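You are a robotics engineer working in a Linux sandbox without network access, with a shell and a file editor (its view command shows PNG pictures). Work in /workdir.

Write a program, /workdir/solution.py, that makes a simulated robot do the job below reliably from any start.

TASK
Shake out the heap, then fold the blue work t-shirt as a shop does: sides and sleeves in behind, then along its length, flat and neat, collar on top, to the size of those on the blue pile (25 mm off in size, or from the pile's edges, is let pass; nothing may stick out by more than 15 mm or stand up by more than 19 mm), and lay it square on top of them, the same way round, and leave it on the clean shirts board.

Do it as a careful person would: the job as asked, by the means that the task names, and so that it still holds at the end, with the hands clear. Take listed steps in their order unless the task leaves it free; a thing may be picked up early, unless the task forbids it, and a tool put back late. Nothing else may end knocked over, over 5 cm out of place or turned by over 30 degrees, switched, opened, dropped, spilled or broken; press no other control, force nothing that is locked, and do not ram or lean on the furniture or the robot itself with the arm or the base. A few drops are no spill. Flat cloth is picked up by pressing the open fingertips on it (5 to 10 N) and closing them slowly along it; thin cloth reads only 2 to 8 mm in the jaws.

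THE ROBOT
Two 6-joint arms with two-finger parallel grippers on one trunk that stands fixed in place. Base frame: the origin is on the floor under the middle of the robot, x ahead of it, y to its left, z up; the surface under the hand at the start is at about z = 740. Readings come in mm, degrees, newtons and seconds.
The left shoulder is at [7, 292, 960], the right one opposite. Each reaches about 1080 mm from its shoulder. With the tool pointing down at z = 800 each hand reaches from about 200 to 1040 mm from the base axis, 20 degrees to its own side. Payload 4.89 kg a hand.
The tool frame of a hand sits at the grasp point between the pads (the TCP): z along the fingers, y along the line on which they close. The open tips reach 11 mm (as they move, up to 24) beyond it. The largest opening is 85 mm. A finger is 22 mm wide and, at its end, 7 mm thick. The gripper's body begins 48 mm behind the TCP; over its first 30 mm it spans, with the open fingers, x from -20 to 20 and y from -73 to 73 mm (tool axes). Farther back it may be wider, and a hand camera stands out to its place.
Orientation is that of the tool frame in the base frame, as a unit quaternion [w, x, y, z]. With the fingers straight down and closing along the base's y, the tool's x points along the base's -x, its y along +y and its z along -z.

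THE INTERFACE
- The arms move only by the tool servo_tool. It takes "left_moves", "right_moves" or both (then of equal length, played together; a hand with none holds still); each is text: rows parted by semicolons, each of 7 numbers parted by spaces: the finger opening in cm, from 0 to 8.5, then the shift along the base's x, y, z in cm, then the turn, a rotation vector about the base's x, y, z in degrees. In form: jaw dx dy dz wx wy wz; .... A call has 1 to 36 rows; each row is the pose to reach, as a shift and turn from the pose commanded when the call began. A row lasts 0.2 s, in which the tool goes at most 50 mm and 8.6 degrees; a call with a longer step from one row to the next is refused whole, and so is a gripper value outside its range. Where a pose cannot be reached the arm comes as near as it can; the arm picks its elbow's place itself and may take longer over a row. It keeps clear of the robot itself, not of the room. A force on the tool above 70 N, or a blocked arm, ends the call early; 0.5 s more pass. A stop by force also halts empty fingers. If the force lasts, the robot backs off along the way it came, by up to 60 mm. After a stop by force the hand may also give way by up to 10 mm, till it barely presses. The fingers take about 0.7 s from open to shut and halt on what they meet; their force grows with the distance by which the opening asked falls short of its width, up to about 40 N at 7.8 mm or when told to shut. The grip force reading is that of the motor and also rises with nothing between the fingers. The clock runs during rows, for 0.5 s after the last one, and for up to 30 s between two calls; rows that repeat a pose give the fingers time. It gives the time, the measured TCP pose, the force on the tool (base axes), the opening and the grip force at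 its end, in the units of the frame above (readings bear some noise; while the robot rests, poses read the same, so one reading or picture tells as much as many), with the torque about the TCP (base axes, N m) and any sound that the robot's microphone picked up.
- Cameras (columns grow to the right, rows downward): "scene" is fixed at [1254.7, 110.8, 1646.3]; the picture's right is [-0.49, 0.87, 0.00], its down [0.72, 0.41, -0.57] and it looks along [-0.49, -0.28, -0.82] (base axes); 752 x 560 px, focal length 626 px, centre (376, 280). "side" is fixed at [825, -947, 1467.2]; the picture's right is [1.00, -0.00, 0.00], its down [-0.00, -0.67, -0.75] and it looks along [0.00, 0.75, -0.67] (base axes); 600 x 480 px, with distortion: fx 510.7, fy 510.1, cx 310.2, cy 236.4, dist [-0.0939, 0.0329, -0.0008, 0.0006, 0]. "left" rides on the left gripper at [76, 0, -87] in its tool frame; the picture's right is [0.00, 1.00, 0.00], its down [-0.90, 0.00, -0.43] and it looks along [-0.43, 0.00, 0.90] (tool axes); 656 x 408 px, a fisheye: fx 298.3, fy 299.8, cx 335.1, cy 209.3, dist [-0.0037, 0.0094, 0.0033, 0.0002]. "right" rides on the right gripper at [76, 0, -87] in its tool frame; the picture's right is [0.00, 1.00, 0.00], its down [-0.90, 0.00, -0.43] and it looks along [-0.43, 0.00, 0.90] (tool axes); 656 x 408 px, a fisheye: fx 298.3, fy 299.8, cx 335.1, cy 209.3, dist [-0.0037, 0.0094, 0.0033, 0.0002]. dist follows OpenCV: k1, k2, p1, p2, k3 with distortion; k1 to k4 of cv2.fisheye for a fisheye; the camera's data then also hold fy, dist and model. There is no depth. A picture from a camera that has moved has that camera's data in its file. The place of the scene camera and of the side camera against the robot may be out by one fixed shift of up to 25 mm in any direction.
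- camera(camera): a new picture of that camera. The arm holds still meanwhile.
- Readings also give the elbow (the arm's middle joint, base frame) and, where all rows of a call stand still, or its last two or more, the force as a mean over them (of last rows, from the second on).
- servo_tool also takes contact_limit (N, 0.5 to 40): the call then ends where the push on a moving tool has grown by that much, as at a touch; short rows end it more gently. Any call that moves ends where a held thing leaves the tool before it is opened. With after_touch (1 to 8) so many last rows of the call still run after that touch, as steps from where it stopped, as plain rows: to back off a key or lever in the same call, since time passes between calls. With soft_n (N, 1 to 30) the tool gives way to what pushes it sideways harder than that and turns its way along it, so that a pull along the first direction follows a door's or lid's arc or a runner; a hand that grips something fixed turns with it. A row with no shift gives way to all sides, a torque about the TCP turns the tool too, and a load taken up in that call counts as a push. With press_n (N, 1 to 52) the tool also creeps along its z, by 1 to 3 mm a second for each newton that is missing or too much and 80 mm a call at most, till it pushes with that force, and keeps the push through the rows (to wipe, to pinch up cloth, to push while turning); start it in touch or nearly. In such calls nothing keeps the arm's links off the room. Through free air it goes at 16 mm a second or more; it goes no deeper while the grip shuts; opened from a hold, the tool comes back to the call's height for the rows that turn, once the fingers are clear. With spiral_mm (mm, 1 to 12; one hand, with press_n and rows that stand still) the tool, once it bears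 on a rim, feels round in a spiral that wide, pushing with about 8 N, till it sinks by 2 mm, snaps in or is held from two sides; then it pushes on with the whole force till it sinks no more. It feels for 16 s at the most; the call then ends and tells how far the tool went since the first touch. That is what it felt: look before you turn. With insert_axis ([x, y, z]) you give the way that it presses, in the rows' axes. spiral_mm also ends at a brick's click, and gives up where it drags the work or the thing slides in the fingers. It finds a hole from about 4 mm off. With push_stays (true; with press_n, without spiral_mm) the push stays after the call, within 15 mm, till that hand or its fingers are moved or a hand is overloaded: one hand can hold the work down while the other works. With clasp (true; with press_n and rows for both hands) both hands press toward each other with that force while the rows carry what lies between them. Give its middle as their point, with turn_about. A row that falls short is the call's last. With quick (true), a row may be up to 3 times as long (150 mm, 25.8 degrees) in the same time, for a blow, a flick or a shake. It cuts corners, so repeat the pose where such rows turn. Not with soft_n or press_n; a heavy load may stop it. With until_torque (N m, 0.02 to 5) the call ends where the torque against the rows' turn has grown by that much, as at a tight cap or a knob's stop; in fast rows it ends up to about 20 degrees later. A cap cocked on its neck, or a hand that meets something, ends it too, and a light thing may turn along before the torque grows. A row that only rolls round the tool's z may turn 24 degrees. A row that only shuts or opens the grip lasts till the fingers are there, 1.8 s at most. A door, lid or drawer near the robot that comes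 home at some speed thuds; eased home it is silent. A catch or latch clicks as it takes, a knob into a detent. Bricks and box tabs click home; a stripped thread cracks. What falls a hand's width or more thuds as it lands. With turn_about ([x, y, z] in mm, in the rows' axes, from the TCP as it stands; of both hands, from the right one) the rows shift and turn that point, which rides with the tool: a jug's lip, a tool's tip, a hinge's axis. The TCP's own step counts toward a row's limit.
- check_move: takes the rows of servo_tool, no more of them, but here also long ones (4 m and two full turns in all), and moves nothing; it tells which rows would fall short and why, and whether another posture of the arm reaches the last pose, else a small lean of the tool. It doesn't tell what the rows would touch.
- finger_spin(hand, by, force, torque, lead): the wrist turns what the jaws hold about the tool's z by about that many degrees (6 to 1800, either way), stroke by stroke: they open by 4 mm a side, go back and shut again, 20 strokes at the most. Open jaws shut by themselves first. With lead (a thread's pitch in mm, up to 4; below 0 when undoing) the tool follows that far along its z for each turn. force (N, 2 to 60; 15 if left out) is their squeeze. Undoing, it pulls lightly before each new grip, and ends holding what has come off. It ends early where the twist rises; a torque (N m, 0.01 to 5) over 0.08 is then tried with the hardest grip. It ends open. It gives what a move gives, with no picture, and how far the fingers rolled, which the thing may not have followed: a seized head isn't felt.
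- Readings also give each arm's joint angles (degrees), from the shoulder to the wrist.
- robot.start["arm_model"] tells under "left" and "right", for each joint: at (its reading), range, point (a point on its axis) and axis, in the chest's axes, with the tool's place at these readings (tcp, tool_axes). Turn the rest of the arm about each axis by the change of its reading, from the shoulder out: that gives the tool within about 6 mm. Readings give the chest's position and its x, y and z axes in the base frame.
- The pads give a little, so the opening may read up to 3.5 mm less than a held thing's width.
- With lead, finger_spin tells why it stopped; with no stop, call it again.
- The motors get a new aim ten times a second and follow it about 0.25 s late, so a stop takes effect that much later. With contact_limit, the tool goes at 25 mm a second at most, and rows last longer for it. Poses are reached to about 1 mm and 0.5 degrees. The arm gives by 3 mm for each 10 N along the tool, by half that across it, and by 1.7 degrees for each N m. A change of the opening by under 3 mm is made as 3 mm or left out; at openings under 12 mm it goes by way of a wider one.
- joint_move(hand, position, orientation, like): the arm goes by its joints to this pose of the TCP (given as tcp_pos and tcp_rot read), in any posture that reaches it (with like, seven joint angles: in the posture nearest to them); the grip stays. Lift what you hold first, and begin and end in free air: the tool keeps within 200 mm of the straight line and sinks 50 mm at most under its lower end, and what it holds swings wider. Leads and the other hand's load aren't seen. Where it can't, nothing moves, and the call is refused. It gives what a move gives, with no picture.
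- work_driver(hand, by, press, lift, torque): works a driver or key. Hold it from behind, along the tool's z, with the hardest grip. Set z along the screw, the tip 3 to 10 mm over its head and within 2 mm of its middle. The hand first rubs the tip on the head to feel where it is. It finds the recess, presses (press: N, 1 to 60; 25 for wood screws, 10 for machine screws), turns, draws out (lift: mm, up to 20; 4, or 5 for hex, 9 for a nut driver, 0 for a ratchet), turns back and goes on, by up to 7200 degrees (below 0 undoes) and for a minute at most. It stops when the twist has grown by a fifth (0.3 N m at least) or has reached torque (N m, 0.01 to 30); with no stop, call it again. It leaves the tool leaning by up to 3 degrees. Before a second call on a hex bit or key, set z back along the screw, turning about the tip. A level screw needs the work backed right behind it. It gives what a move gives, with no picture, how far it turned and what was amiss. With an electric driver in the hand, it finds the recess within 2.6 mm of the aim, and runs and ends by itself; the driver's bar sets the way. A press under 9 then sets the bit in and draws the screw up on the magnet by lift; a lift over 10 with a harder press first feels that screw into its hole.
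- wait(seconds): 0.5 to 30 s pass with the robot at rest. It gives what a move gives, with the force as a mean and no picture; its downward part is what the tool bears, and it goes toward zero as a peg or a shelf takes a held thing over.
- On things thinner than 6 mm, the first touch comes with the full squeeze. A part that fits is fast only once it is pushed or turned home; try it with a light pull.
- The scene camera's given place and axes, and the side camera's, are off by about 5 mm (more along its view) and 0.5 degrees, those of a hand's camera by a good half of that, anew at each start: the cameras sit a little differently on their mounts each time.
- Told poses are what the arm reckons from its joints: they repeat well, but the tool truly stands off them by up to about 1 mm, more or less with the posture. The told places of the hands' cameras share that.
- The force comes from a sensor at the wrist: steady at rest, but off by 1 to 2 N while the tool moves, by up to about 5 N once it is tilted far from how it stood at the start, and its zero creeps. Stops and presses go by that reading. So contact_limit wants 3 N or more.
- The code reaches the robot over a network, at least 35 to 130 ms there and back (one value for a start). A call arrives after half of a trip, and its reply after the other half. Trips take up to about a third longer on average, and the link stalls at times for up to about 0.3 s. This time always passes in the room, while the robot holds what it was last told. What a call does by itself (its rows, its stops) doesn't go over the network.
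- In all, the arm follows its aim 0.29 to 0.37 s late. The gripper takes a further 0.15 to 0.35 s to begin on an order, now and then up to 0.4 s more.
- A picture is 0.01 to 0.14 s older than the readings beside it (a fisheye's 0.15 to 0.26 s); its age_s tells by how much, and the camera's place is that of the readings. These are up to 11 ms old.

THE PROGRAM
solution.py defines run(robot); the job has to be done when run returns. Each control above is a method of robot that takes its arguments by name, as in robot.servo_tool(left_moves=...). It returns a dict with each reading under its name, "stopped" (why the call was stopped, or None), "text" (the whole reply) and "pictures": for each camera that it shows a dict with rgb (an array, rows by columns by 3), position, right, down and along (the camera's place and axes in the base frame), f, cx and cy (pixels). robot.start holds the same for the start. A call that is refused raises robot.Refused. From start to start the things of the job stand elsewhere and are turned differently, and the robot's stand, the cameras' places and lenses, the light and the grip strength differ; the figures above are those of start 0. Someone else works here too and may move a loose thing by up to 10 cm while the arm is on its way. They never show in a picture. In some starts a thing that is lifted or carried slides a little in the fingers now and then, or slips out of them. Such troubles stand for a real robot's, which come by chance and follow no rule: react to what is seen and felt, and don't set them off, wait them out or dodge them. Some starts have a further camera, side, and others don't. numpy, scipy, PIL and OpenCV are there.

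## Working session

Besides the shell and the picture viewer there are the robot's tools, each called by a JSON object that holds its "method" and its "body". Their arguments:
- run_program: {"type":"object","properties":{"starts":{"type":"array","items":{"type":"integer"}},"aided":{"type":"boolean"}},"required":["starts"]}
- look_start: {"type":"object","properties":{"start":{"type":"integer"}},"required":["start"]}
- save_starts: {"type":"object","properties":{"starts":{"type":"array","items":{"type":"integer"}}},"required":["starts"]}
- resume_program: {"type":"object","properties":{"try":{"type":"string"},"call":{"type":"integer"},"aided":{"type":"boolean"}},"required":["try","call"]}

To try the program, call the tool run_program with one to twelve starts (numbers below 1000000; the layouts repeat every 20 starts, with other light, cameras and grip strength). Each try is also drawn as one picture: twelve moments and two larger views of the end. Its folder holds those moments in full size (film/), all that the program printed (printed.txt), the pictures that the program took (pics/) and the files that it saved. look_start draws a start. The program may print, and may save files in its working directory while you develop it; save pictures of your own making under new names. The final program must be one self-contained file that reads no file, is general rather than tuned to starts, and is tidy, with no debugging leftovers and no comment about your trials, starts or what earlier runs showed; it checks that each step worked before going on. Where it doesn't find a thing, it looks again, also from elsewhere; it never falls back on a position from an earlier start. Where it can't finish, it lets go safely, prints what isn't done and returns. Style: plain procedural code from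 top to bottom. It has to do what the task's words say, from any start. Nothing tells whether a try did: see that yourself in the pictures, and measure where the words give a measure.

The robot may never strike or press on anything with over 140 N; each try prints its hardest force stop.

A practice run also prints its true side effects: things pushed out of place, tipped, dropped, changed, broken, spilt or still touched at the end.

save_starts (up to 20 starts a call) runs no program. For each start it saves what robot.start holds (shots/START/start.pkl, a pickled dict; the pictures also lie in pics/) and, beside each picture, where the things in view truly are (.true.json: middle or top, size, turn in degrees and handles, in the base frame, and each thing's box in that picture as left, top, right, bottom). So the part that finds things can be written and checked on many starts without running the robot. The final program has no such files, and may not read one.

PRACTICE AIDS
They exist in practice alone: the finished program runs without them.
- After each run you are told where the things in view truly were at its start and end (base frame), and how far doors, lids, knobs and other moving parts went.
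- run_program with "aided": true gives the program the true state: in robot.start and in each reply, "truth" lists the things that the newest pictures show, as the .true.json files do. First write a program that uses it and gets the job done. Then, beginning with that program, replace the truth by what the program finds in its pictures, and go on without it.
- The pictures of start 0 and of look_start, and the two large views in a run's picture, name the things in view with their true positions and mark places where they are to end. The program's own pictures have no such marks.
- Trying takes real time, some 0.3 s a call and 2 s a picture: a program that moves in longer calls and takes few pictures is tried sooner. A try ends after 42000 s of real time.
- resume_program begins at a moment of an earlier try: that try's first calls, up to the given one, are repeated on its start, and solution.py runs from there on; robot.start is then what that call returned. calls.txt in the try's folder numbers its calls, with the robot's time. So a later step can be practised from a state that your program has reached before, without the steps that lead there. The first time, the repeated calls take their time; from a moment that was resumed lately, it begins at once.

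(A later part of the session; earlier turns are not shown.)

```bash
cd /workdir; sed -n 1,420p dev/prog.py
```

```text
"""Shake out a heaped t-shirt, fold it as a shop does and lay it on the folded pile.

Lengths are in mm and angles in degrees, all in the base frame.
"""
from types import SimpleNamespace

import cv2
import numpy as np
from scipy import ndimage
from scipy.optimize import least_squares
from scipy.spatial.transform import Rotation

HANDS = ("left", "right")
SIDE = {"left": 1, "right": -1}
OTHER = {"left": "right", "right": "left"}
X, Y, Z = np.eye(3)
TABLE = 740.0

# The arms: first joint, reach of upper arm and forearm, fingertips beyond the TCP.
BASE = {hand: np.array([60.0, 420.0 * SIDE[hand], 960.0]) for hand in HANDS}
REACH = 805.0
TIP = 24.0
DOWN = np.diag([-1.0, 1.0, -1.0])

# The cut of the shirt, as (across from its middle, down from the collar).
OUTLINE = np.array([(0, 13), (25, 11.5), (45, 8), (60, 4), (75, -5), (90, 8), (110, 18), (210, 62)])
NECK, HALF_HEM, SHIRT_LENGTH = 150.0, 237.0, 650.0
BOARD_RIM = 7.0
COLLAR_TIPS = 14.0     # too thin to show in a folded shirt's outline

# Pictures are redrawn as maps of the table with this grid.
CELL = 2.5
CORNER = np.array([480.0, -760.0])
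GRID = (CORNER + CELL * np.moveaxis(np.mgrid[:308, :608], 0, -1)).astype(np.float32)

PINCH = 36.0      # opening from which flat cloth is pinched; half of it ends up in the jaws

S = SimpleNamespace()   # the robot, its last reply and what has been measured so far


class Setback(Exception):
    """A step did not work out."""


# ---------------------------------------------------------------- geometry

def vec(*values):
    return np.array(values, float)


def unit(v):
    return v / max(np.linalg.norm(v), 1e-9)


def heading(angle):
    return vec(np.cos(np.radians(angle)), np.sin(np.radians(angle)))


def azimuth(v):
    return np.degrees(np.arctan2(v[1], v[0]))


def wrap(angle):
    return (angle + 180) % 360 - 180


def left_of(v):
    return vec(-v[1], v[0])


def turn(x, y, z):
    return cv2.Rodrigues(np.radians(vec(x, y, z)))[0]


# ---------------------------------------------------------------- arms

def spot(x, y, height, az=0.0, lean=(0, 0), jaw=0.0):
    """A waypoint: the fingertips' place and height over the table, the heading across the
    jaws, the tool's lean towards x and y, and the opening."""
    return vec(x, y, height, az, lean[0], lean[1], jaw)


def changed(base, shift=(0, 0, 0), jaw=None):
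    return np.r_[base[:3] + shift, base[3:6], base[6] if jaw is None else jaw]


def stretch(hand, tcp, axes):
    """How far upper arm and forearm have to reach for this tool pose."""
    z = axes[:, 2]
    wrist = tcp - 242 * z - BASE[hand]
    offset = np.degrees(np.arcsin(134 / max(np.hypot(wrist[0], wrist[1]), 135)))
    out = heading(azimuth(wrist) + SIDE[hand] * offset)
    wrist = wrist - 100 * unit(vec(-z[2] * out[0], -z[2] * out[1], z[:2] @ out))
    return np.hypot(wrist[:2] @ out, wrist[2])


def leaning_pose(way, lean):
    axes = turn(lean[1], -lean[0], 0) @ turn(0, 0, way[3]) @ DOWN
    return way[:3] + TABLE * Z - TIP * axes[:, 2], axes


def needed_lean(hand, way, towards, most):
    """The least further lean in this direction with which the hand reaches the waypoint."""
    def reaches(angle):
        return stretch(hand, *leaning_pose(way, way[4:6] + angle * towards)) < REACH
    if reaches(0):
        return 0.0
    low, high = 0.0, most
    if not reaches(high):
        raise Setback(f"a place is out of the {hand} hand's reach")
    while high - low > 0.3:
        middle = (low + high) / 2
        low, high = (low, middle) if reaches(middle) else (middle, high)
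    return high


def tool_pose(hand, way):
    outward = unit(way[:2] - BASE[hand][:2])
    most = np.interp(way[2], (0, 300, 900), (50, 80, 115)) - way[4:6] @ outward
    return leaning_pose(way, way[4:6] + needed_lean(hand, way, outward, max(most, 0)) * outward)


def measured(hand):
    w, x, y, z = S.last[hand + "_tcp_rot"]
    return vec(*S.last[hand + "_tcp_pos"]), Rotation.from_quat([x, y, z, w]).as_matrix()


def here(hand):
    """The waypoint at which the hand stands."""
    tcp, axes = measured(hand)
    tips = tcp + TIP * axes[:, 2] - TABLE * Z
    lean = np.degrees(np.arccos(np.clip(-axes[2, 2], -1, 1))) * unit(axes[:2, 2])
    az = azimuth(-(turn(-lean[1], lean[0], 0) @ axes)[:, 0])
    outward = azimuth(tips - BASE[hand])
    return spot(*tips, outward + wrap(az - outward), lean, S.jaw[hand])


def send(rows, **options):
    """Play rows of (opening, shift, turn) for one hand or both."""
    moves = {hand + "_moves": "; ".join(
        " ".join(f"{value:.3f}" for value in (row[0] / 10, *row[1:4] / 10, *row[4:]))
        for row in np.array(rows[hand], float)) for hand in rows}
    S.last = S.robot.servo_tool(**moves, **options)
    for hand in rows:
        S.jaw[hand] = rows[hand][-1][0]
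    log(options)  # DBG
    stop = S.last["stopped"] or ""
    if "limit" in stop or "blocked" in stop:
        raise Setback("a hand met something hard")


def sample(paths, step):
    """Tool poses along the hands' paths, a row apart, and the leg that each belongs to."""
    spin = 8.3 if step <= 48 else min(24.0, step / 4)
    poses = {hand: [(*measured(hand), S.jaw[hand])] for hand in paths}
    start = {hand: here(hand) for hand in paths}
    legs = [0]
    for leg in range(max(map(len, paths.values()))):
        goal = {hand: path[min(leg, len(path) - 1)] for hand, path in paths.items()}
        span = max(max(np.linalg.norm((goal[hand] - start[hand])[:3]) / step,
                       np.linalg.norm((goal[hand] - start[hand])[3:6]) / spin) for hand in paths)
        count = max(1, int(np.ceil(span)))
        for share in np.arange(1, count + 1) / count:
            aim = {hand: tool_pose(hand, start[hand] + share * (goal[hand] - start[hand]))
                   for hand in paths}
            jump = {hand: (aim[hand][0] - poses[hand][-1][0], np.degrees(
                cv2.Rodrigues(aim[hand][1] @ poses[hand][-1][1].T)[0].ravel())) for hand in paths}
            parts = max(1, *(int(np.ceil(max(np.linalg.norm(shift) / (49 if step <= 48 else 140),
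                                             np.linalg.norm(angle) / (8.5 if step <= 48 else 25))))
                             for shift, angle in jump.values()))
            for hand, (shift, angle) in jump.items():
                tcp, axes, _ = poses[hand][-1]
                poses[hand] += [(tcp + shift * k / parts, turn(*angle * k / parts) @ axes,
                                 goal[hand][6]) for k in range(1, parts + 1)]
            legs += [leg] * parts
        start = goal
    return poses, legs


def move(step=45.0, rest=0, **paths):
    """Take the hands through their waypoints together, at `step` mm a row at most."""
    for _ in range(5):
        poses, legs = sample(paths, step)
        whole = len(legs) <= 37
        rows = {}
        for hand, ((tcp0, axes0, _), *ahead) in poses.items():
            ahead = (ahead + ahead[-1:] * rest)[:36]
            turns = Rotation.from_matrix([axes @ axes0.T for _, axes, _ in ahead])
            rows[hand] = [(jaw, *tcp - tcp0, *angle) for (tcp, _, jaw), angle
                          in zip(ahead, turns.as_rotvec(degrees=True))]
        send(rows, **({"quick": True} if step > 48 else {}))
        off = sum(np.linalg.norm(vec(*(pose[0] for pose in poses[hand])) - measured(hand)[0], axis=1)
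                  for hand in paths)
        if whole and off[-1] < 25 and not S.last["stopped"]:
            return
        leg = legs[min(int(off[:37].argmin()) + 1, len(legs) - 1)]
        paths = {hand: path[min(leg, len(path) - 1):] for hand, path in paths.items()}
    raise Setback("an arm did not get to its place")


def work_jaws(hands, openings, **options):
    """Step the fingers through these openings; the hair of a shift keeps each row short."""
    send({hand: [(opening, *(0.3 * (k % 2 - 0.5) * 2 * measured(hand)[1][:, 0]), 0, 0, 0)
                 for k, opening in enumerate(openings)] for hand in hands}, **options)


def holds(hand):
    return S.jaw[hand] == 0 and S.last[hand + "_width"] > 0.8


def check_hold(*hands):
    for hand in hands:
        if not holds(hand):
            raise Setback(f"the {hand} hand lost the cloth")


def shake(hands, depth):
    send({hand: [(0, 0, 0, -depth * low, 0, 0, 0) for low in (1, 0, 1, 0, 0, 0)] for hand in hands},
         quick=True)
    check_hold(*hands)


def let_go(*hands, opening=40.0, back=45.0):
    """Open the fingers and draw them straight out of the cloth."""
    send({hand: [(opening, 0, 0, 0, 0, 0, 0)] + [(opening, *-back * share * measured(hand)[1][:, 2], 0, 0, 0)
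                                                  for share in (0.25, 0.6, 1)] for hand in hands})


def pinch_spot(hand, opening, place, az, tilt=0.0):
    """Both fingertips just over the cloth; the tool may only tilt across the jaws."""
    across = heading(az) * np.sign(heading(az) @ (place - BASE[hand][:2]))
    way = spot(*place, 4 - 0.0011 * opening ** 2, az, tilt * across, opening)
    tilt += needed_lean(hand, changed(way, 20 * Z), across, 36 - tilt)
    return spot(*place, way[2] + 11 * abs(np.sin(np.radians(tilt))), az, tilt * across, opening)


def pinch(opening=PINCH, **grips):
    """Pinch flat cloth off the table; each grip is a place and the heading of the ridge."""
    down = {hand: pinch_spot(hand, opening, *grip) for hand, grip in grips.items()}
    move(70, **{hand: [changed(way, up * Z) for up in (80, 30, 8, 0)] for hand, way in down.items()})
    for _ in range(2):
        work_jaws(down, [opening] * 3 + list(np.linspace(opening, 0, 7)[1:]) + [0] * 4, press_n=7)
        down = {hand: way for hand, way in down.items() if not holds(hand)}
        if not down:
            return
        move(**{hand: [changed(way, 15 * Z, jaw=0), changed(way, 16 * Z), changed(way, 17 * Z),
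                       changed(way, 18 * Z), way] for hand, way in down.items()})
    raise Setback("the fingers did not catch the cloth")


# ---------------------------------------------------------------- seeing

def redraw(picture, points):
    """The colours that a hand camera's picture has at these points of the room."""
    frame = np.array([picture["right"], picture["down"], picture["along"]], np.float32)
    x, y, z = np.moveaxis((np.float32(points) - np.float32(picture["position"])) @ frame.T, -1, 0)
    radius = np.hypot(x, y) + 1e-6
    angle = np.arctan2(radius, z)
    scale = angle * np.polyval(np.float32([*picture["dist"][::-1], 1]), angle * angle) / radius
    columns, rows = picture["cx"] + picture["f"] * x * scale, picture["cy"] + picture["fy"] * y * scale
    return np.float32(cv2.remap(np.ascontiguousarray(picture["rgb"]), np.float32(columns),
                                np.float32(rows), cv2.INTER_LINEAR))


def relative(rgb):
    """Colours taken relative to the plain table or wall behind things."""
    some = rgb[::4, ::4].reshape(-1, 3)
    some = some[(some.min(axis=1) > 70) & (np.ptp(some, axis=1) < 0.25 * some.max(axis=1))]
    if len(some) < 100:
        raise Setback("a camera's view is blocked")
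    return rgb / np.median(some, axis=0)


def colours(picture, height=0.0):
    """A picture as a map of the level plane at this height over the table."""
    return relative(redraw(picture, np.dstack([GRID, np.full(GRID.shape[:2], TABLE + height, np.float32)])))


def photo(hand):
    reply = S.robot.camera(camera=hand)
    log("photo " + hand, reply)  # DBG
    return {**reply["pictures"][hand], "position": vec(*reply["pictures"][hand]["position"])}


def blueness(tone):
    return (tone[..., 2] - tone[..., 0]) / (tone[..., 2] + tone[..., 0] + 0.1)


def cloth_in(tone):
    """Where the blue cloth is; the arms' light blue caps are brighter than it."""
    blue = blueness(tone) > 0.135
    caps = cv2.morphologyEx(np.uint8((blueness(tone) > 0.2) & (tone[..., 1] > 1.05)),
                            cv2.MORPH_OPEN, np.ones((5, 5), np.uint8))
    return blue & (cv2.dilate(caps, np.ones((15, 15), np.uint8)) == 0) & (tone[..., 2] > 0.2)


def patches(mask, least=4000.0):
    """The mask's connected patches with their holes filled, largest first."""
    mask = cv2.morphologyEx(np.uint8(mask), cv2.MORPH_OPEN, np.ones((3, 3), np.uint8))
    rims = cv2.findContours(mask, cv2.RETR_EXTERNAL, cv2.CHAIN_APPROX_NONE)[0]
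    rims = sorted((rim for rim in rims if cv2.contourArea(rim) * CELL ** 2 > least),
                  key=cv2.contourArea, reverse=True)
    return [cv2.drawContours(np.zeros_like(mask), [rim], 0, 1, -1) > 0 for rim in rims]


def rim_of(patch):
    rim = max(cv2.findContours(np.uint8(patch), cv2.RETR_EXTERNAL, cv2.CHAIN_APPROX_NONE)[0], key=len)
    return CORNER + CELL * rim[:, 0, ::-1]


def depth_map(patch):
    """How far inside the patch each cell lies; below zero outside."""
    inside, outside = (cv2.distanceTransform(np.uint8(part), cv2.DIST_L2, 5) for part in (patch, ~patch))
    return CELL * np.where(patch, inside - 0.5, 0.5 - outside)


def read(values, points):
    cells = np.moveaxis((np.asarray(points) - CORNER) / CELL, -1, 0)
    return ndimage.map_coordinates(values, cells, order=1, mode="nearest")


def over_table(y):
    """A waypoint from which a hand's camera overlooks the table at y."""
    return spot(S.edge + 20, y, 440, 0, (20, 0), 85)


def see_shirt(**views):
    """Go to the hands' lookouts and return the shirt's patch and the colour map."""
    move(75, rest=2, **{hand: [over_table(y)] for hand, y in views.items()})
    for _ in range(2):
        maps = [colours(photo(hand)) for hand in views]
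        nearer = np.abs(GRID[..., 1:] - vec(*views.values())).argmin(axis=-1)
        tone = np.where(nearer[..., None] == 0, maps[0], maps[-1])
        found = patches(cloth_in(tone) & (GRID[..., 0] > S.edge + 3) & (GRID[..., 1] > S.clear))
        if found:
            show(tone, found[0])  # DBG
            return found[0], tone
        move(75, rest=2, **{hand: [changed(over_table(y), 60 * Z)] for hand, y in views.items()})
    raise Setback("the shirt is not in sight")


def end_of(patch, towards, inset=22.0):
    """A place just inside the patch's end in this direction."""
    points = GRID[patch].astype(float)
    end = points[(points @ towards).argmax()]
    inward = unit(points[np.linalg.norm(points - end, axis=1) < 70].mean(axis=0) - end)
    place = end + inset * inward
    place[0] = max(place[0], S.edge + 28)
    mark(place)  # DBG
    return place


def lowest_in(picture, axis):
    """The lowest end of the cloth that hangs round the upright line through `axis`: where the
    camera's ray to it crosses the upright plane through that line."""
    eye = picture["position"]
    side = np.r_[left_of(unit(axis - eye[:2])), 0]
    rise, across = CELL * np.mgrid[-20:100, -70:71]
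    points = np.r_[axis, eye[2]] + rise[..., None] * Z + across[..., None] * side
    tone = cv2.GaussianBlur(relative(redraw(picture, points)), (0, 0), 0.8)
    cloth = (tone[..., 2] > 1.14 * tone[..., 0] + 0.008) & (tone[..., 1] < 0.55)
    found = [patch for patch in patches(cloth, 1200) if rise[patch].max() > 40]
    glance(tone, found)  # DBG
    if not found:
        return None
    cloth = np.any(found, axis=0)
    band = cloth & (rise <= rise[cloth].min() + 22)
    parts = ndimage.label(band)[0]
    end = points[parts == parts[band][0]]
    return vec(*end[:, :2].mean(axis=0), end[:, 2].min())


def find_collar(patch):
    """Fit neck and shoulders to the patch's rim: the collar's middle and the way down the shirt."""
    across = np.linspace(-130, 130, 41)
    down = np.interp(np.abs(across), *OUTLINE.T)
    depth = depth_map(patch)

    def misfit(middle, axis):
        side = axis[..., ::-1] * (-1, 1)
        return read(depth, middle[..., None, :] + across[:, None] * side[..., None, :]
                    + down[:, None] * axis[..., None, :])

    rim = rim_of(patch)
    run = np.r_[0, np.cumsum(np.linalg.norm(np.diff(np.vstack([rim, rim]), axis=0), axis=1))]
    other = rim[np.searchsorted(run, run[:len(rim)] + 1.09 * NECK) % len(rim)]
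    middles, chords = (rim + other) / 2, other - rim
    axes = chords[:, ::-1] * (-1, 1) / (np.linalg.norm(chords, axis=1, keepdims=True) + 1e-6)
    axes[read(depth, middles + 50 * axes) < read(depth, middles - 50 * axes)] *= -1
    middles += 4 * axes
    best = np.minimum(np.abs(misfit(middles, axes)), 15).mean(axis=1).argmin()
    fit = least_squares(lambda p: misfit(p[:2], heading(p[2])), [*middles[best], azimuth(axes[best])],
                        loss="soft_l1", diff_step=1e-3, max_nfev=15)
    error = np.minimum(np.abs(fit.fun), 15).mean()
    note("collar", fit.x.round(), "error", round(error, 2))  # DBG
    mark(*(fit.x[:2] + across[:, None] * left_of(heading(fit.x[2])) + down[:, None] * heading(fit.x[2])), size=0)  # DBG
    return (fit.x[:2], heading(fit.x[2])) if error < 2.6 else None


def near_side(axis):
    """The direction across the shirt that points to the robot."""
    return left_of(axis) * np.sign(axis[1])


def shoulder_grip(patch, collar, across):
    """The place just inside the near shoulder's edge, this far from the shirt's middle."""
    middle, axis = collar
    down = np.interp(across, *OUTLINE.T) + np.arange(-45.0, 46)
    line = middle + across * near_side(axis) + down[:, None] * axis
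    inside = read(np.float32(patch), line) > 0.5
    if inside[0] or not inside[-1]:
        raise Setback("the shoulder does not lie flat")
    place = line[inside.argmax()] + 18 * axis
    mark(place)  # DBG
    return place


def find_hem_corner(patch, collar):
    """The near corner of the hem, with the directions along the hem and up the side."""
    middle, axis = collar
```

```bash
cd /workdir; sed -n 420,900p dev/prog.py
```

```text
    middle, axis = collar
    rim = rim_of(patch)
    corner = rim[(rim @ (axis + near_side(axis))).argmax()]
    ahead = (rim - corner) @ (axis - near_side(axis))
    gap = np.linalg.norm(rim - corner, axis=1)
    lines = []
    for part in (ahead > 0, ahead < 0):
        points = rim[part & (gap > 30) & (gap < 150)]
        if len(points) < 15:
            raise Setback("the hem has no clear corner")
        dx, dy, x, y = cv2.fitLine(np.float32(points), cv2.DIST_HUBER, 0, 0.01, 0.01).ravel()
        lines.append((vec(x, y), vec(dx, dy) * np.sign(vec(dx, dy) @ (vec(x, y) - corner))))
    (on_hem, hem), (on_side, side) = lines
    if abs(hem @ side) > 0.5:
        raise Setback("the hem has no clear corner")
    meet = on_hem + hem * np.linalg.solve(np.c_[hem, -side], on_side - on_hem)[0]
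    flaw = max(np.linalg.norm(meet - corner) - 10, 0) + abs(
        np.linalg.norm(meet - middle) - np.hypot(HALF_HEM, SHIRT_LENGTH)) / 2
    note("hem corner", corner.round(), meet.round(), "hem", round(azimuth(hem)), "side", round(azimuth(side)), "from collar", round(np.linalg.norm(meet - middle)), "flaw", round(flaw))  # DBG
    mark(meet, meet + 100 * hem, meet + 100 * side)  # DBG
    return SimpleNamespace(seen=corner, place=meet, hem=hem, side=side, flaw=flaw)


def shows_print(patch, tone):
    """Whether the white print on the shirt's front is in view."""
    inner = depth_map(patch) > 15
    return np.count_nonzero(inner & (blueness(tone) < 0.1) & (tone[..., 0] > 0.9)) * CELL ** 2 > 400


def pile_and_rest(tone, start):
    """The blue patch that has the wooden board round it, and the other patches."""
    wood = (blueness(tone) < -0.12) & (tone[..., 0] > 0.8) & (GRID[..., 0] > start)
    beside_wood = cv2.dilate(np.uint8(wood), np.ones((9, 9), np.uint8)) > 0
    found = patches(cloth_in(tone) & (GRID[..., 0] > start))
    touch = [np.count_nonzero(patch & beside_wood) for patch in found]
    if not found or max(touch) < 30:
        return None, found
    return found.pop(int(np.argmax(touch))), found


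def box_of(patch, yaw):
    """Middle, heading (the one nearest to `yaw`), length and width of a patch's rectangle."""
    middle, size, angle = cv2.minAreaRect(np.float32(rim_of(patch)))
    quarters = round(wrap(yaw - angle) / 90)
    length, width = size[::-1] if quarters % 2 else size
    return SimpleNamespace(middle=vec(*middle), yaw=wrap(angle + 90 * quarters),
                           length=length + CELL / 2, width=width + CELL / 2)


def pile_from_above(picture, height):
    """The rectangle of the pile's top at this height, headed towards its collar."""
    tone = colours(picture, height)
    lit = tone[..., 2] > 0.55
    found = [patch for patch in patches(cloth_in(tone) & lit, 60000)
             if np.linalg.norm(GRID[patch].mean(axis=0) - S.pile.middle) < 170]
    if not found:
        raise Setback("the pile is not in sight")
    show(tone, found[0])  # DBG
    box = box_of(found[0], S.pile.yaw)
    box.length += COLLAR_TIPS
    box.middle += COLLAR_TIPS / 4 * heading(box.yaw)
    note("pile", height, box.middle.round(1), round(box.yaw, 1), round(box.length), round(box.width))  # DBG
    return box


def over_pile(back=60.0, **left):
    x, y = S.pile.middle
    move(75, rest=2, right=[spot(min(x + 40 - back, 900), y + 10, 400, 90, jaw=85)], **left)
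    return photo("right")


def find_edge(tone):
    """The x at which the table begins."""
    bare = (tone.min(axis=-1) > 0.6)[:, np.abs(GRID[0, :, 1]) < 450].mean(axis=1) > 0.4
    return float(GRID[bare.argmax(), 0, 0])


def survey():
    """Look the table over: its near edge, and where the pile is."""
    for up in (0, 80):
        move(75, rest=2, left=[spot(560, 480, 440 + up, 0, (20, 0), 85)],
             right=[spot(560, -150, 460 + up, 0, (18, 0), 85)])
        tone = colours(photo("right"))
        S.edge = find_edge(tone)
        pile, rest = pile_and_rest(tone, S.edge + 3)
        if pile is not None:
            show(tone, pile)  # DBG
            return pile
    raise Setback("the pile is not in sight")


def measure_pile(patch):
    """Measure the pile from two places above it, which also gives its height."""
    S.pile = box_of(patch, 0)
    S.pile.middle = S.pile.middle - (20, 0)
    pictures = [over_pile(back) for back in (190, 50)]
    S.rim = 40.0
    for _ in range(2):
        a, b = (pile_from_above(picture, S.rim).middle for picture in pictures)
        baseline = (pictures[1]["position"] - pictures[0]["position"])[:2]
        distance = pictures[0]["position"][2] - TABLE - S.rim
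        slip = (a - b) @ baseline / (baseline @ baseline)
        S.rim += distance * slip / (1 + slip)
    S.pile, S.top = pile_from_above(pictures[1], S.rim), S.rim + 9
    S.size = S.pile.length, S.pile.width
    S.clear = S.pile.middle[1] + board_half_span(S.pile.yaw) + 12
    S.collar_y = max(-60.0, S.clear + 30)
    note("edge", S.edge, "top", S.top, "clear", S.clear)  # DBG


def board_half_span(yaw):
    """How far the board reaches to the left of the pile's middle."""
    along, across = np.abs(heading(yaw))[::-1]
    return (S.size[0] / 2 + 17) * along + (S.size[1] / 2 + BOARD_RIM) * across


# ---------------------------------------------------------------- shaking out

def grab_heap(patch):
    """Take a handful from the middle of the heap with the left hand, deeper at each try."""
    depth = cv2.GaussianBlur(depth_map(patch), (0, 0), 8)
    inner = GRID[depth > 0.6 * depth.max()]
    middle = inner[np.linalg.norm(inner - GRID[patch].mean(axis=0), axis=1).argmin()]
    x, y = middle + 0.07 * (measured("right")[0][:2] - (110, 0) - middle)
    az = azimuth(vec(x, y) - BASE["left"][:2])
    mark(vec(x, y))  # DBG
    for height in (75, 35):
        move(70, left=[spot(x, y, up, az, jaw=40) for up in (220, 130, height + 15, height)],
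             right=[over_table(-380)])
        work_jaws(["left"], [0] * 6)
        if holds("left"):
            return
    pinch(50, left=(vec(x, y), az))


def hanging(hand, height):
    """A waypoint from which the shirt hangs over the table where the other hand gets at it."""
    return spot(S.edge + 60, 100 * SIDE[hand], height, -45 * SIDE[hand])


def facing(hand, place, angle, back, up):
    """A waypoint with the open hand level and pointing at this place, from the hand's own side."""
    az = -SIDE[hand] * angle
    return spot(*place[:2] - back * heading(az), place[2] - TABLE + up, az, 90 * heading(az), 85)


def side_view(hand, place):
    """A waypoint from which the hand's camera sees this place from well to the side."""
    return changed(facing(hand, place, 48, 0, 50), (45, 200 * SIDE[hand], 0))


def sight(hand, axis):
    """The camera's place and the hanging shirt's lowest end, as a mean over one swing."""
    ends = []
    for pause in (0, 0.55):
        if pause:
            S.last = S.robot.wait(seconds=pause)
            log('wait')  # DBG
        picture = photo(hand)
        ends.append(lowest_in(picture, axis))
        if ends[-1] is None:
            return None, None
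    note("ends", np.round(ends).tolist())  # DBG
    return picture["position"], np.mean(ends, axis=0)


def take_lowest(hand, drop):
    """Shake the shirt from the other hand, and take the end that then hangs lowest, expected
    `drop` below it. Returns the distance between the hands."""
    holder = OTHER[hand]
    top = hanging(holder, min(drop + 260, 930))
    end = vec(*top[:2], TABLE + top[2] - drop)
    move(65, **{holder: [top], hand: [changed(side_view(hand, end), (0, 70 * SIDE[hand], 0))]})
    shake([holder], 120)
    for _ in range(6):
        lift = np.clip(TABLE + 190 - end[2], 0, 940 - top[2])
        top, end = changed(top, lift * Z), vec(*top[:2], max(end[2] + lift, TABLE + 150))
        move(60, rest=2, **{holder: [top], hand: [side_view(hand, end)]})
        check_hold(holder)
        first_eye, first = sight(hand, end[:2])
        if first is None or abs(first[2] - end[2] - 25) > 65:
            end[2] = end[2] + 120 if first is None else first[2] - 15
            continue
        move(65, rest=2, **{hand: [facing(hand, first, 35, 170, 55)]})
        eye, second = sight(hand, first[:2])
        if second is None:
            continue
        share = np.linalg.solve(np.c_[second - eye, first_eye - first][:2], (first_eye - eye)[:2])[0]
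        end = eye + np.clip(share, 0.6, 1.5) * (second - eye)
        note("end", end.round(), "share", round(share, 2))  # DBG
        move(40, **{hand: [facing(hand, end, 35, back, 24) for back in (90, -20)]})
        peek(hand)  # DBG
        work_jaws([hand], [0] * 6)
        if holds(hand):
            return np.linalg.norm(here(hand)[:3] - here(holder)[:3])
        move(**{hand: [changed(here(hand), jaw=85), facing(hand, end, 35, 170, 24)]})
    raise Setback("the shirt's lowest end could not be taken")


def hand_over(hand, length):
    """This hand raises its end of the shirt while the other lowers its own and lets go."""
    giver = OTHER[hand]
    ways = [changed(hanging(hand, 430), (0, -80 * SIDE[hand], 0)), hanging(hand, 640)]
    move(65, **{hand: ways, giver: [spot(S.edge + 60, way[1] + 0.63 * length * SIDE[giver], way[2] + up * length,
                                         -60 * SIDE[giver]) for way, up in zip(ways, (0.55, -0.35))]})
    check_hold(hand)
    let_go(giver, opening=85, back=70)


def take_diagonal(holder, drop):
    """Pass the shirt from hand to hand by its lowest end until it is held by opposite corners."""
    for turn_number in range(4):
        length = take_lowest(OTHER[holder], drop)
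        note("length", round(length))  # DBG
        if length > VAR.get("diag", 670) and (turn_number or drop > 700):
            return length
        holder, drop = OTHER[holder], 740
        hand_over(holder, length)
    raise Setback("the shirt did not come loose")


def lay_diagonal(length):
    """Spread the shirt between two opposite corners and lay it down; the right hand lets go."""
    span = min(length - 25, 700)
    right = S.collar_y - 30

    def both(*points):
        return {hand: [spot(S.edge + x, right + span * (hand == "left"), height, -90 * SIDE[hand])
                       for x, height in points] for hand in HANDS}

    ways = both((40, 540))
    for hand in HANDS:
        way = (here(hand) + ways[hand][0]) / 2
        ways[hand].insert(0, np.r_[way[0], way[1] + 50 * SIDE[hand], way[2:6], 0])
    move(65, **ways)
    shake(HANDS, 90)
    peek("scene")  # DBG
    move(45, **both((20, 470), (400, 85), (405, 45)))
    check_hold("left")
    let_go("right")


def lay_from_side(span):
    """Hang the shirt from one side, collar to the right, draw it up over the table's edge and
    lay it down."""
    def both(*points):
        return {hand: [spot(S.edge + x + lead * (hand == "left"), S.collar_y + 75 + span * (hand == "left"),
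                            height, -90 * SIDE[hand]) for x, lead, height in points] for hand in HANDS}

    ways = both((0, 0, 590))
    move(60, **{hand: [changed(here(hand), 60 * Z),
                       np.r_[(here(hand)[:2] + ways[hand][0][:2]) / 2, 330, ways[hand][0][3:]]] + ways[hand]
                for hand in HANDS})
    shake(HANDS, 80)
    peek("scene", "side")  # DBG
    if VAR.get('squeegee', 1):  # DBG
        move(45, **both((-35, 0, 560), (-35, 0, 400), (220, 10, 220), (425, 45, 100), (430, 50, 30)))  # DBG
    else: move(45, **both((-30, 0, 530), (425, 45, 75), (430, 50, 30)))  # DBG
    check_hold(*HANDS)
    let_go(*HANDS)


def shake_out():
    """From the heap to a shirt held by a hem corner (left) and that side's shoulder (right)."""
    grab_heap(see_shirt(left=520, right=60)[0])
    move(70, left=[changed(here("left"), 220 * Z)])
    holder, drop = "left", 470
    for _ in range(3):
        lay_diagonal(take_diagonal(holder, drop))
        patch, _ = see_shirt(right=130)
        collar = find_collar(patch)
        if collar is not None and collar[1][1] > 0:
            pinch(right=(shoulder_grip(patch, collar, 190), azimuth(collar[1])))
            return
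        place = end_of(patch, vec(-1, 0))
        pinch(50, right=(place, azimuth(place - BASE["right"][:2])))
        let_go("left", opening=85)
        move(70, left=[over_table(500)], right=[changed(here("right"), (0, -80, 300))])
        holder, drop = "right", 740
    raise Setback("the collar did not come to light")


def spread_face_up():
    """Lay the shirt out front upward; returns the grips on its near fold line."""
    span = 560.0
    span += VAR.get('span', 0)  # DBG
    for _ in range(4):
        lay_from_side(span)
        patch, tone = see_shirt(left=S.collar_y + 560, right=S.collar_y + 90)
        collar = find_collar(patch)
        if collar is None or collar[1][1] < 0.7:
            raise Setback("the shirt did not lie down flat")
        corner = find_hem_corner(patch, collar)
        if shows_print(patch, tone) and corner.flaw < 35:
            half = S.size[1] / 2
            return (shoulder_grip(patch, collar, half), azimuth(collar[1])), (
                corner.place + (HALF_HEM - half) * corner.hem + 18 * corner.side,
                azimuth(left_of(corner.hem)) - 180)
        shoulder = shoulder_grip(patch, collar, 190)
        hem = corner.seen + 20 * (corner.hem + corner.side)
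        hem[0] = max(hem[0], S.edge + 22)
        span = np.linalg.norm(hem - shoulder) + 5
        pinch(left=(hem, -90), right=(shoulder, azimuth(collar[1])))
    raise Setback("the shirt did not come to lie front upward")


# ---------------------------------------------------------------- folding

def fold_sides(shoulder, hem):
    """Hang the shirt from one fold line, lay the far side down and fold back over it."""
    span = np.linalg.norm(hem[0] - shoulder[0]) + 3
    note("g span", round(span))  # DBG
    pinch(right=shoulder, left=hem)
    width = S.size[1]

    def both(*points):
        return {hand: [spot(S.edge + x, S.collar_y + 52 + span * (hand == "left"), height,
                            -90 * SIDE[hand], (lean, 0)) for x, height, lean in points] for hand in HANDS}

    ways = both((170, 280, 0), (100, 530, 0))
    move(50, rest=4, **{hand: [changed(here(hand), 50 * Z)] + ways[hand] for hand in HANDS})
    check_hold(*HANDS)
    peek("scene", "side")  # DBG
    turning = width - 17
    move(35, **both((100, 504, 0), (604 - turning + 12, turning, 0), (254, turning - 43, 0),
                    (60, 36, 35), (42, 16, 45)))
    check_hold(*HANDS)
    let_go(*HANDS, opening=24)


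def measure_strip():
    """Check the shirt with its sides folded in; returns the grips for the fold along its length."""
    patch, _ = see_shirt(left=S.collar_y + 520, right=S.collar_y + 200)
    collar = find_collar(patch)
    if collar is None:
        raise Setback("the collar does not lie flat")
    middle, axis = collar
    length, width = S.size
    points = GRID[patch] - middle
    for _ in range(2):
        down, across = points @ axis, points @ near_side(axis)
        levels = np.arange(55, SHIRT_LENGTH - 40, 15)
        slices = [across[np.abs(down - level) < 4] for level in levels]
        if not all(map(len, slices)):
            raise Setback("the shirt has come out short")
        near, far = vec(*map(np.max, slices)) + CELL / 2, vec(*map(np.min, slices)) - CELL / 2
        upper = levels < length + 20
        drift = np.polyfit(levels[upper], (near + far)[upper] / 2, 1)[0]
        side = near_side(axis)
        axis = unit(axis + drift * side)
    note("strip near", near.round().astype(int).tolist(), "far", far.round().astype(int).tolist(), "length", round(down.max()), "axis", round(azimuth(axis), 1))  # DBG
    if np.abs(near - far - width).max() > VAR.get('wide', 30):
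        raise Setback("the sides are not folded in evenly")
    fold = middle + length * axis
    grips = [fold + (np.interp(length, levels, edge) + inset) * side for edge, inset in ((far, VAR.get('inset', 45)), (near, -VAR.get('inset', 45)))]
    mark(*grips)  # DBG
    S.collar_y = middle[1]
    return grips, azimuth(-side)


def shift_board(middle, yaw):
    """Clasp the board by the near ends of its sides and slide it, pile and all."""
    length, width = S.size

    def beside(hand, middle, yaw, height, lean):
        ahead, out = heading(yaw), SIDE[hand] * left_of(heading(yaw))
        place = middle - (length / 2 - 32) * ahead + (width / 2 + BOARD_RIM + 27) * out
        return spot(*place, height + 0.14 * lean, yaw - 90 * SIDE[hand], lean * (0.5 * ahead - 0.87 * out) - 7 * out)

    now = S.pile.middle, S.pile.yaw
    lean = {hand: max(needed_lean(hand, beside(hand, *pose, 40, 0), heading(pose[1] - 60 * SIDE[hand]), 30)
                      for pose in (now, (middle, yaw))) for hand in HANDS}
    move(70, **{hand: [beside(hand, *now, height, lean[hand]) for height in (220, 100, S.top + 12)]
                for hand in HANDS})
    send({hand: [(0, *(beside(hand, *now, 2.2, lean[hand]) - here(hand))[:3] * share, 0, 0, 0) for share in (0.5, 1)]
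          for hand in HANDS}, contact_limit=8)
    if max(here(hand)[2] for hand in HANDS) < 8.5:
        send({hand: [(0,) * 7] * 10 for hand in HANDS}, press_n=13, clasp=True)
        way = np.r_[middle - S.pile.middle, 0, 0, 0, wrap(yaw - S.pile.yaw)]
        count = int(np.clip(np.linalg.norm(way[:2]) / 16, 8, 30))
        shares = (1 - np.cos(np.linspace(0, np.pi, count + 1)[1:])) / 2
        pivot = np.r_[S.pile.middle - measured("right")[0][:2], 0]
        send({hand: [(0, *share * way) for share in shares] for hand in HANDS}, turn_about=pivot.tolist())
        S.pile.middle, S.pile.yaw = middle, yaw
    out = {hand: np.r_[14 * SIDE[hand] * left_of(heading(S.pile.yaw)), 0] for hand in HANDS}
    move(**{hand: [changed(here(hand), out[hand] + up * Z) for up in (1, 25, 150)] for hand in HANDS})


def look_at_pile():
    S.pile = pile_from_above(over_pile(left=[over_table(400)]), S.rim)


def bring_board(middle, yaw, within):
    """Slide the board until the pile stands at this place."""
    for _ in range(4):
        if np.linalg.norm(S.pile.middle - middle) < within and abs(wrap(S.pile.yaw - yaw)) < 7:
            return
        shift_board(middle, yaw)
        look_at_pile()
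    raise Setback("the board did not slide into place")


def fold_onto_pile(grips, az):
    """Hang the shirt from the fold across it and lay it on the pile, collar end first."""
    length = S.size[0]
    span = np.linalg.norm(grips[0] - grips[1])
    fold = (grips[0] + grips[1]) / 2
    ahead = heading(S.pile.yaw)
    hang = length - PINCH / 2
    toe = {"left": -VAR.get('tl', 8), "right": VAR.get('tr', 20)}
    pinch(VAR.get('open', PINCH), left=(grips[0], az, toe["left"]), right=(grips[1], az, toe["right"]))
    peek("left", "right")  # DBG

    def both(*points):
        return {hand: [spot(*(middle + SIDE[hand] * span / 2 * heading(angle)), height, angle,
                            lean * ahead + toe[hand] * heading(angle))
                       for middle, height, angle, lean in points] for hand in HANDS}

    def on_pile(along, height, lean=0):
        return S.pile.middle + along * ahead, S.top + height, S.pile.yaw + 90, lean

    high = S.top + hang + 40
    start = on_pile(length / 2 + 20, hang + 30)
    lifted = fold - (30, 130)
    move(35, **both((fold, 50, az, 0), (fold - (15, 90), 280, az + 5, 0), (lifted, high, az + 25, 0)))
    peek("scene", "side")  # DBG
    move(35, rest=3, **both(*((lifted + share * (start[0] - lifted), high,
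                               az + 25 + 1.2 * share * (start[2] - az - 25), 0) for share in (0.25, 0.5, 0.75)), start))
    check_hold(*HANDS)
    peek("scene", "side")  # DBG
    end = length / 2 - hang
    move(25, **both(on_pile(length / 2 + 20, hang - 5), on_pile(end + 30, 45, 36), on_pile(end, 18, 45)))
    peek("scene", "side")  # DBG
    let_go(*HANDS, opening=24, back=36)
    move(**{hand: [changed(here(hand), 70 * Z)] for hand in HANDS})


# ---------------------------------------------------------------- the job

def put_down():
    """Lower what the hands still hold onto the middle of the table, and let go."""
    holding = [hand for hand in HANDS if holds(hand)]
    move(**{hand: [changed(here(hand), 40 * Z)] for hand in HANDS})
    for hand in [hand for hand in HANDS if hand not in holding] + holding[1:]:
        let_go(hand, opening=85, back=70)
        move(60, **{hand: [changed(here(hand), (0, 150 * SIDE[hand], 60)), over_table(480 * SIDE[hand])]})
    for hand in holding[:1]:
        high = max(here(hand)[2], 480)
        move(60, **{hand: [spot(S.edge + x, 230, height, -45 * SIDE[hand])
                           for x, height in ((130, high), (260, 330), (250, 120))]})
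        let_go(hand, opening=85, back=70)


def run(robot):
    S.robot, S.last = robot, robot.start
    S.jaw = {hand: 85.0 for hand in HANDS}
    begin(robot)  # DBG
    measure_pile(survey())
    for _ in range(4):
        try:
            shake_out()
            fold_sides(*spread_face_up())
            grips, az = measure_strip()
            break
        except Setback as setback:
            note("SETBACK", setback)  # DBG
            put_down()
    peek("scene", "side")  # DBG
    look_at_pile()
    home = S.pile.middle, S.pile.yaw
    bring_board(vec(S.edge + S.size[0] / 2 - 20, S.collar_y - 25 - board_half_span(4)), 4, 25)
    fold_onto_pile(grips, az)
    pile_from_above(over_pile(left=[over_table(400)]), S.top + 6)
    peek("scene", "side")  # DBG
    bring_board(*home, 20)
    peek("scene", "side")  # DBG
```

```bash
cd /workdir; cat dev/dbg.py
```

```text
# ---- development helpers
import time, traceback, os
IDS={0: (556, 70, 587), 1: (554, 85, 508), 2: (601, 135, 620), 3: (548, 121, 538), 4: (550, 106, 518), 5: (589, 113, 600), 6: (553, 97, 572), 7: (550, 106, 518), 8: (538, 156, 585), 9: (650, 181, 572), 10: (592, 139, 568), 11: (549, 111, 548), 12: (605, 155, 549), 13: (556, 73, 569), 14: (549, 115, 664), 15: (541, 148, 538), 16: (540, 153, 517), 17: (557, 63, 504), 18: (576, 174, 699), 19: (554, 86, 647)}
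VAR={}; D=SimpleNamespace(n=0,im=None,k=0,file=None,limit=1e9,tr=None)
class Enough(BaseException): pass
def begin(robot):
    D.t0=time.time(); D.file=open('log.txt','w'); D.cpu=time.process_time()
    name=os.path.basename(os.getcwd()); D.start=int(name.split('start')[1]) if 'start' in name else 0
    VAR.update(variant(D.start)); note(name,VAR,time.strftime('%H:%M:%S'))
def note(*a): print('     ',*a,file=D.file,flush=True)
def log(tag='',cam=None):
    import inspect
    D.n+=1; r={**S.last,**(cam or {})}; who='>'.join(f.function for f in inspect.stack(0)[2:5][::-1] if f.function not in('run','work','<listcomp>','<module>','send'))
    extra=[l for l in r['text'].split('\n') if not l.startswith(('t:','left_','right_','chest','left joints','right joints','truth'))] if 'photo' not in str(tag) else []
    if cam: print(f"{D.n:3d} {tag}",file=D.file,flush=True)
    else: print(f"{D.n:3d} [{time.time()-D.t0:5.0f}s t={r['t']:.1f}] {who} {tag or ''}", *(f"{h[0]}:{np.round(here(h)[:6]).astype(int).tolist()} F{np.round(r[h+'_wrist_force'],1).tolist()} w{r[h+'_width']} g{r[h+'_finger_force']:.0f}".replace(', ',',') for h in HANDS),*extra,file=D.file,flush=True)
    t=r.get('truth') or []; t=t['things'] if isinstance(t,dict) else t
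    for x in t:
        if 'own_corners' in x and 'photo' in str(tag): note('   T',str(np.array(x['own_corners']+[x['neck']]).astype(int).tolist()).replace(', ',','),x['lies_open'],x['top_z'])
    if r['t']>VAR.get('limit',1e9): raise Enough()
def peek(*cams):
    for c in cams:
        if c in S.robot.start['pictures'] or c!='side':
            try: log('photo '+c,S.robot.camera(camera=c))
            except S.robot.Refused: pass
def show(tone,patch):
    D.k+=1; D.name=f'map{D.k:02d}_{D.n:03d}.png'; D.im=np.ascontiguousarray(np.clip(tone[...,::-1]*160,0,255).astype(np.uint8))
    cv2.drawContours(D.im,cv2.findContours(np.uint8(patch),cv2.RETR_EXTERNAL,cv2.CHAIN_APPROX_NONE)[0],-1,(0,255,255),1); mark()
def glance(tone,found):
    D.k+=1; im=np.ascontiguousarray(np.clip(tone[...,::-1]**.6*220,0,255).astype(np.uint8))
    for f in found: cv2.drawContours(im,cv2.findContours(np.uint8(f),cv2.RETR_EXTERNAL,cv2.CHAIN_APPROX_NONE)[0],-1,(0,255,255),1)
    D.side=im[::-1,::-1]; cv2.imwrite(f'tip{D.k:02d}_{D.n:03d}.png',D.side)
def mark(*pts,size=3):
    if D.im is None: return
    for p in pts: cv2.circle(D.im,tuple(int(round(v)) for v in ((p-CORNER)/CELL)[::-1]),size,(0,0,255),-1)
    cv2.imwrite(D.name,D.im[::-1,::-1])
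def variant(k): return {}
work=run
def run(robot):
    try: work(robot)
    except Enough: note('time limit')
    except Exception: note(traceback.format_exc()); print(traceback.format_exc()[-300:])
    note('end',time.strftime('%H:%M:%S'),'cpu',round(time.process_time()-D.cpu,1))
## shirt geometry (fitted): hem 475, length 650 from collar chord; (lateral,down): neck pt (78,0), shoulder seam (208,65), sleeve tip (372,177), cuff low (288,293), armpit (225,265). truth sleeve corner is 30 mm in from tip.
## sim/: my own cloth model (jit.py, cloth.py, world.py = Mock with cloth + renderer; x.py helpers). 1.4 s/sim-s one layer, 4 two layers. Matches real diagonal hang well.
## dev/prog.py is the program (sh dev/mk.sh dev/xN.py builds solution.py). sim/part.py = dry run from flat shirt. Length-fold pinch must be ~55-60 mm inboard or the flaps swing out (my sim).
```

```bash
cd /workdir; cat runs/010_start109/log.txt | cut -c1-330; cat sim/part.py
```

```text
      010_start109 {} 09:50:34
  1 [    6s t=2.3] survey>move {'quick': True} l:[560,480,440,0,20,0] F[0.4,0.1,0.0] w85.2 g0 r:[560,-149,460,0,18,0] F[-0.4,-0.6,-0.4] w85.2 g0
  2 photo right
         T [[713,75,743],[817,101,742],[726,-42,752],[738,142,741],[916,51,744]] 0.12 884.0
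  3 [   12s t=4.5] measure_pile>over_pile>move {'quick': True} l:[560,480,440,0,20,0] F[0.7,0.3,0.4] w85.2 g0 r:[764,-450,399,90,0,0] F[0.7,0.1,0.6] w85.2 g0
  4 photo right
         T [[713,75,743],[817,101,742],[726,-42,752],[738,142,741],[916,51,744]] 0.12 884.0
  5 [   17s t=6.1] measure_pile>over_pile>move {'quick': True} l:[559,480,440,0,20,0] F[0.6,0.0,0.2] w85.2 g0 r:[900,-450,400,90,10,0] F[-0.3,-0.1,0.0] w85.2 g0
  6 photo right
         T [[713,75,743],[817,101,742],[726,-42,752],[738,142,741],[916,51,744]] 0.12 884.0
      pile 40.0 [ 913.2 -434.5] -9.1 365 282
      pile 40.0 [ 914.8 -433.5] -9.5 367 282
      pile 33.077331148051016 [ 916.  -432.7] -9.5 370 285
      pile 33.077331148051016 [ 915.1 -432.1] -9.5 372 286
      pile 36.84653266001916 [ 915.  -431.7] -10.1 369 283
      edge 590.0 top 45.84653266001916 clear -238.03174785112614
  7 [   28s t=10.1] bring_board>shift_board>move {'quick': True} l:[796,-232,61,-100,4,-21] F[0.4,0.2,0.5] w0.0 g31 r:[733,-578,59,80,1,7] F[0.1,-0.5,0.1] w0.0 g32
  8 [   36s t=13.1] bring_board>shift_board {'contact_limit': 8} l:[796,-232,4,-100,4,-21] F[1.0,0.0,1.4] w0.0 g32 r:[734,-577,1,80,1,7] F[-0.1,-0.3,0.9] w0.0 g33
  9 [   47s t=15.7] bring_board>shift_board {'press_n': 13, 'clasp': True} l:[794,-247,4,-100,4,-20] F[-0.5,12.8,3.5] w0.0 g31 r:[737,-562,2,80,1,6] F[-1.5,-14.2,0.4] w0.0 g31
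 10 [   64s t=18.8] bring_board>shift_board {'turn_about': [178.53723235110988, 133.2969336761654, 0.0]} l:[595,-160,4,-86,9,-19] F[2.9,13.3,3.5] w0.0 g31 r:[615,-481,2,94,0,6] F[1.1,-16.5,0.5] w0.0 g32
 11 [   71s t=20.5] bring_board>shift_board>move  l:[592,-151,153,-86,9,-19] F[1.3,-0.5,-0.2] w0.0 g31 r:[615,-490,151,94,0,7] F[0.1,-0.6,-0.7] w0.0 g33
 12 [   77s t=23.3] look_at_pile>over_pile>move {'quick': True} l:[610,400,441,0,20,0] F[0.4,0.0,0.2] w85.2 g0 r:[734,-300,400,90,0,0] F[0.2,0.4,0.4] w85.2 g0
 13 photo right
         T [[713,75,743],[817,101,742],[726,-42,752],[738,142,741],[916,51,744]] 0.12 884.0
      pile 36.84653266001916 [ 756.4 -311.7] 4.1 371 283
 14 [   89s t=26.6] bring_board>shift_board>move {'quick': True} l:[592,-148,60,-86,9,-19] F[0.9,-0.2,0.7] w0.0 g33 r:[617,-498,58,94,0,7] F[-0.9,0.3,0.5] w0.0 g33
 15 [   97s t=29.4] bring_board>shift_board {'contact_limit': 8} l:[592,-147,4,-86,9,-19] F[0.7,0.1,0.2] w0.0 g33 r:[616,-498,2,94,0,7] F[0.1,0.5,0.7] w0.0 g33
 16 [  108s t=32.1] bring_board>shift_board {'press_n': 13, 'clasp': True} l:[593,-162,3,-86,9,-18] F[-1.7,13.0,2.2] w0.0 g31 r:[616,-483,2,94,0,6] F[0.6,-13.5,-0.1] w0.0 g31
 17 [  115s t=33.6] bring_board>shift_board {'turn_about': [140.79717234477175, 173.4140314113434, 0.0]} l:[618,-172,4,-88,7,-18] F[1.2,-0.2,-0.1] w0.0 g33 r:[632,-494,4,92,0,6] F[0.2,0.0,-0.4] w0.0 g33 stops so far: 1, the hardest at 70 N stopped in row 5 (left hand): the force on the tool passed its limit at 70 N (the readings
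      Traceback (most recent call last):
  File "solution.py", line 936, in run
    try: work(robot)
         ~~~~^^^^^^^
  File "solution.py", line 947, in work
    bring_board(*home, 20)
    ~~~~~~~~~~~^^^^^^^^^^^
  File "solution.py", line 817, in bring_board
    shift_board(middle, yaw)
    ~~~~~~~~~~~^^^^^^^^^^^^^
  File "solution.py", line 802, in shift_board
    send({hand: [(0, *share * way) for share in shares] for hand in HANDS}, turn_about=pivot.tolist())
    ~~~~^^^^^^^^^^^^^^^^^^^^^^^^^^^^^^^^^^^^^^^^^^^^^^^^^^^^^^^^^^^^^^^^^^^^^^^^^^^^^^^^^^^^^^^^^^^^^^
  File "solution.py", line 149, in send
    raise Setback("a hand met something hard")
<run_path>.Setback: a hand met something hard

      end 09:52:29 cpu 0.5
"""part.py layout face layers VAR: start from a flat shirt (face 1 up, -1 down)"""
import sys,os,time; sys.path[:0]=['/workdir/sim','/workdir/dev']
from world import World, view; from mont import mont; import numpy as np, glob, cv2
k,face,NL=map(int,sys.argv[1:4]); tag=os.environ.get('TAG','p'); d=f'/tmp/w/{tag}_start{k}'; os.system(f'rm -rf {d}'); os.makedirs(d); os.chdir(d)
W=World(k,layers=NL,bend=float(os.environ.get('BEND',2.5))); W.c.x[:]=np.load(f'/workdir/sim/heap1_0.npy') if NL==1 else W.c.x
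G={}; exec(open('/workdir/dev/prog.py').read()+open('/workdir/dev/dbg.py').read(),G)
var=eval(sys.argv[4]) if len(sys.argv)>4 else {}; G['variant']=lambda k:{'limit':300,**var}
def peek(*c):
    G['D'].k+=1; cv2.imwrite(f"map{G['D'].k:02d}_{G['D'].n:03d}.png",np.hstack([i[:308,108:412] for i in W.shots(kinds='fs')]))
G['peek']=peek; lay=G['lay_from_side']
def skip(*a): G['lay_from_side']=lay
def cheat(): W.c.flat((840,G['S'].collar_y),90,face=face); W.still=0; W.wait(.5)
G['lay_from_side']=skip; G['shake_out']=cheat
G['run'](W)
P=W.c.x[:,:3].astype(float); a=np.radians(W.board[2]); l=(P[:,:2]-W.board[:2])@np.array([[np.cos(a),-np.sin(a)],[np.sin(a),np.cos(a)]])+(8,0)
print('t',round(W.t),'board',np.round(W.board),'along',l[:,0].min().round(),l[:,0].max().round(),'across',l[:,1].min().round(),l[:,1].max().round(),'top',P[:,2].max().round())
cv2.imwrite('map99.png',W.draw(view((*W.board[:2],1700),(*W.board[:2],788),f=700,w=608,h=340,up=(0,1,0)))[:,:,::-1])
mont(sorted(glob.glob('map*.png'))[6:],f'/workdir/v/{tag}{k}.png',4,500)
```

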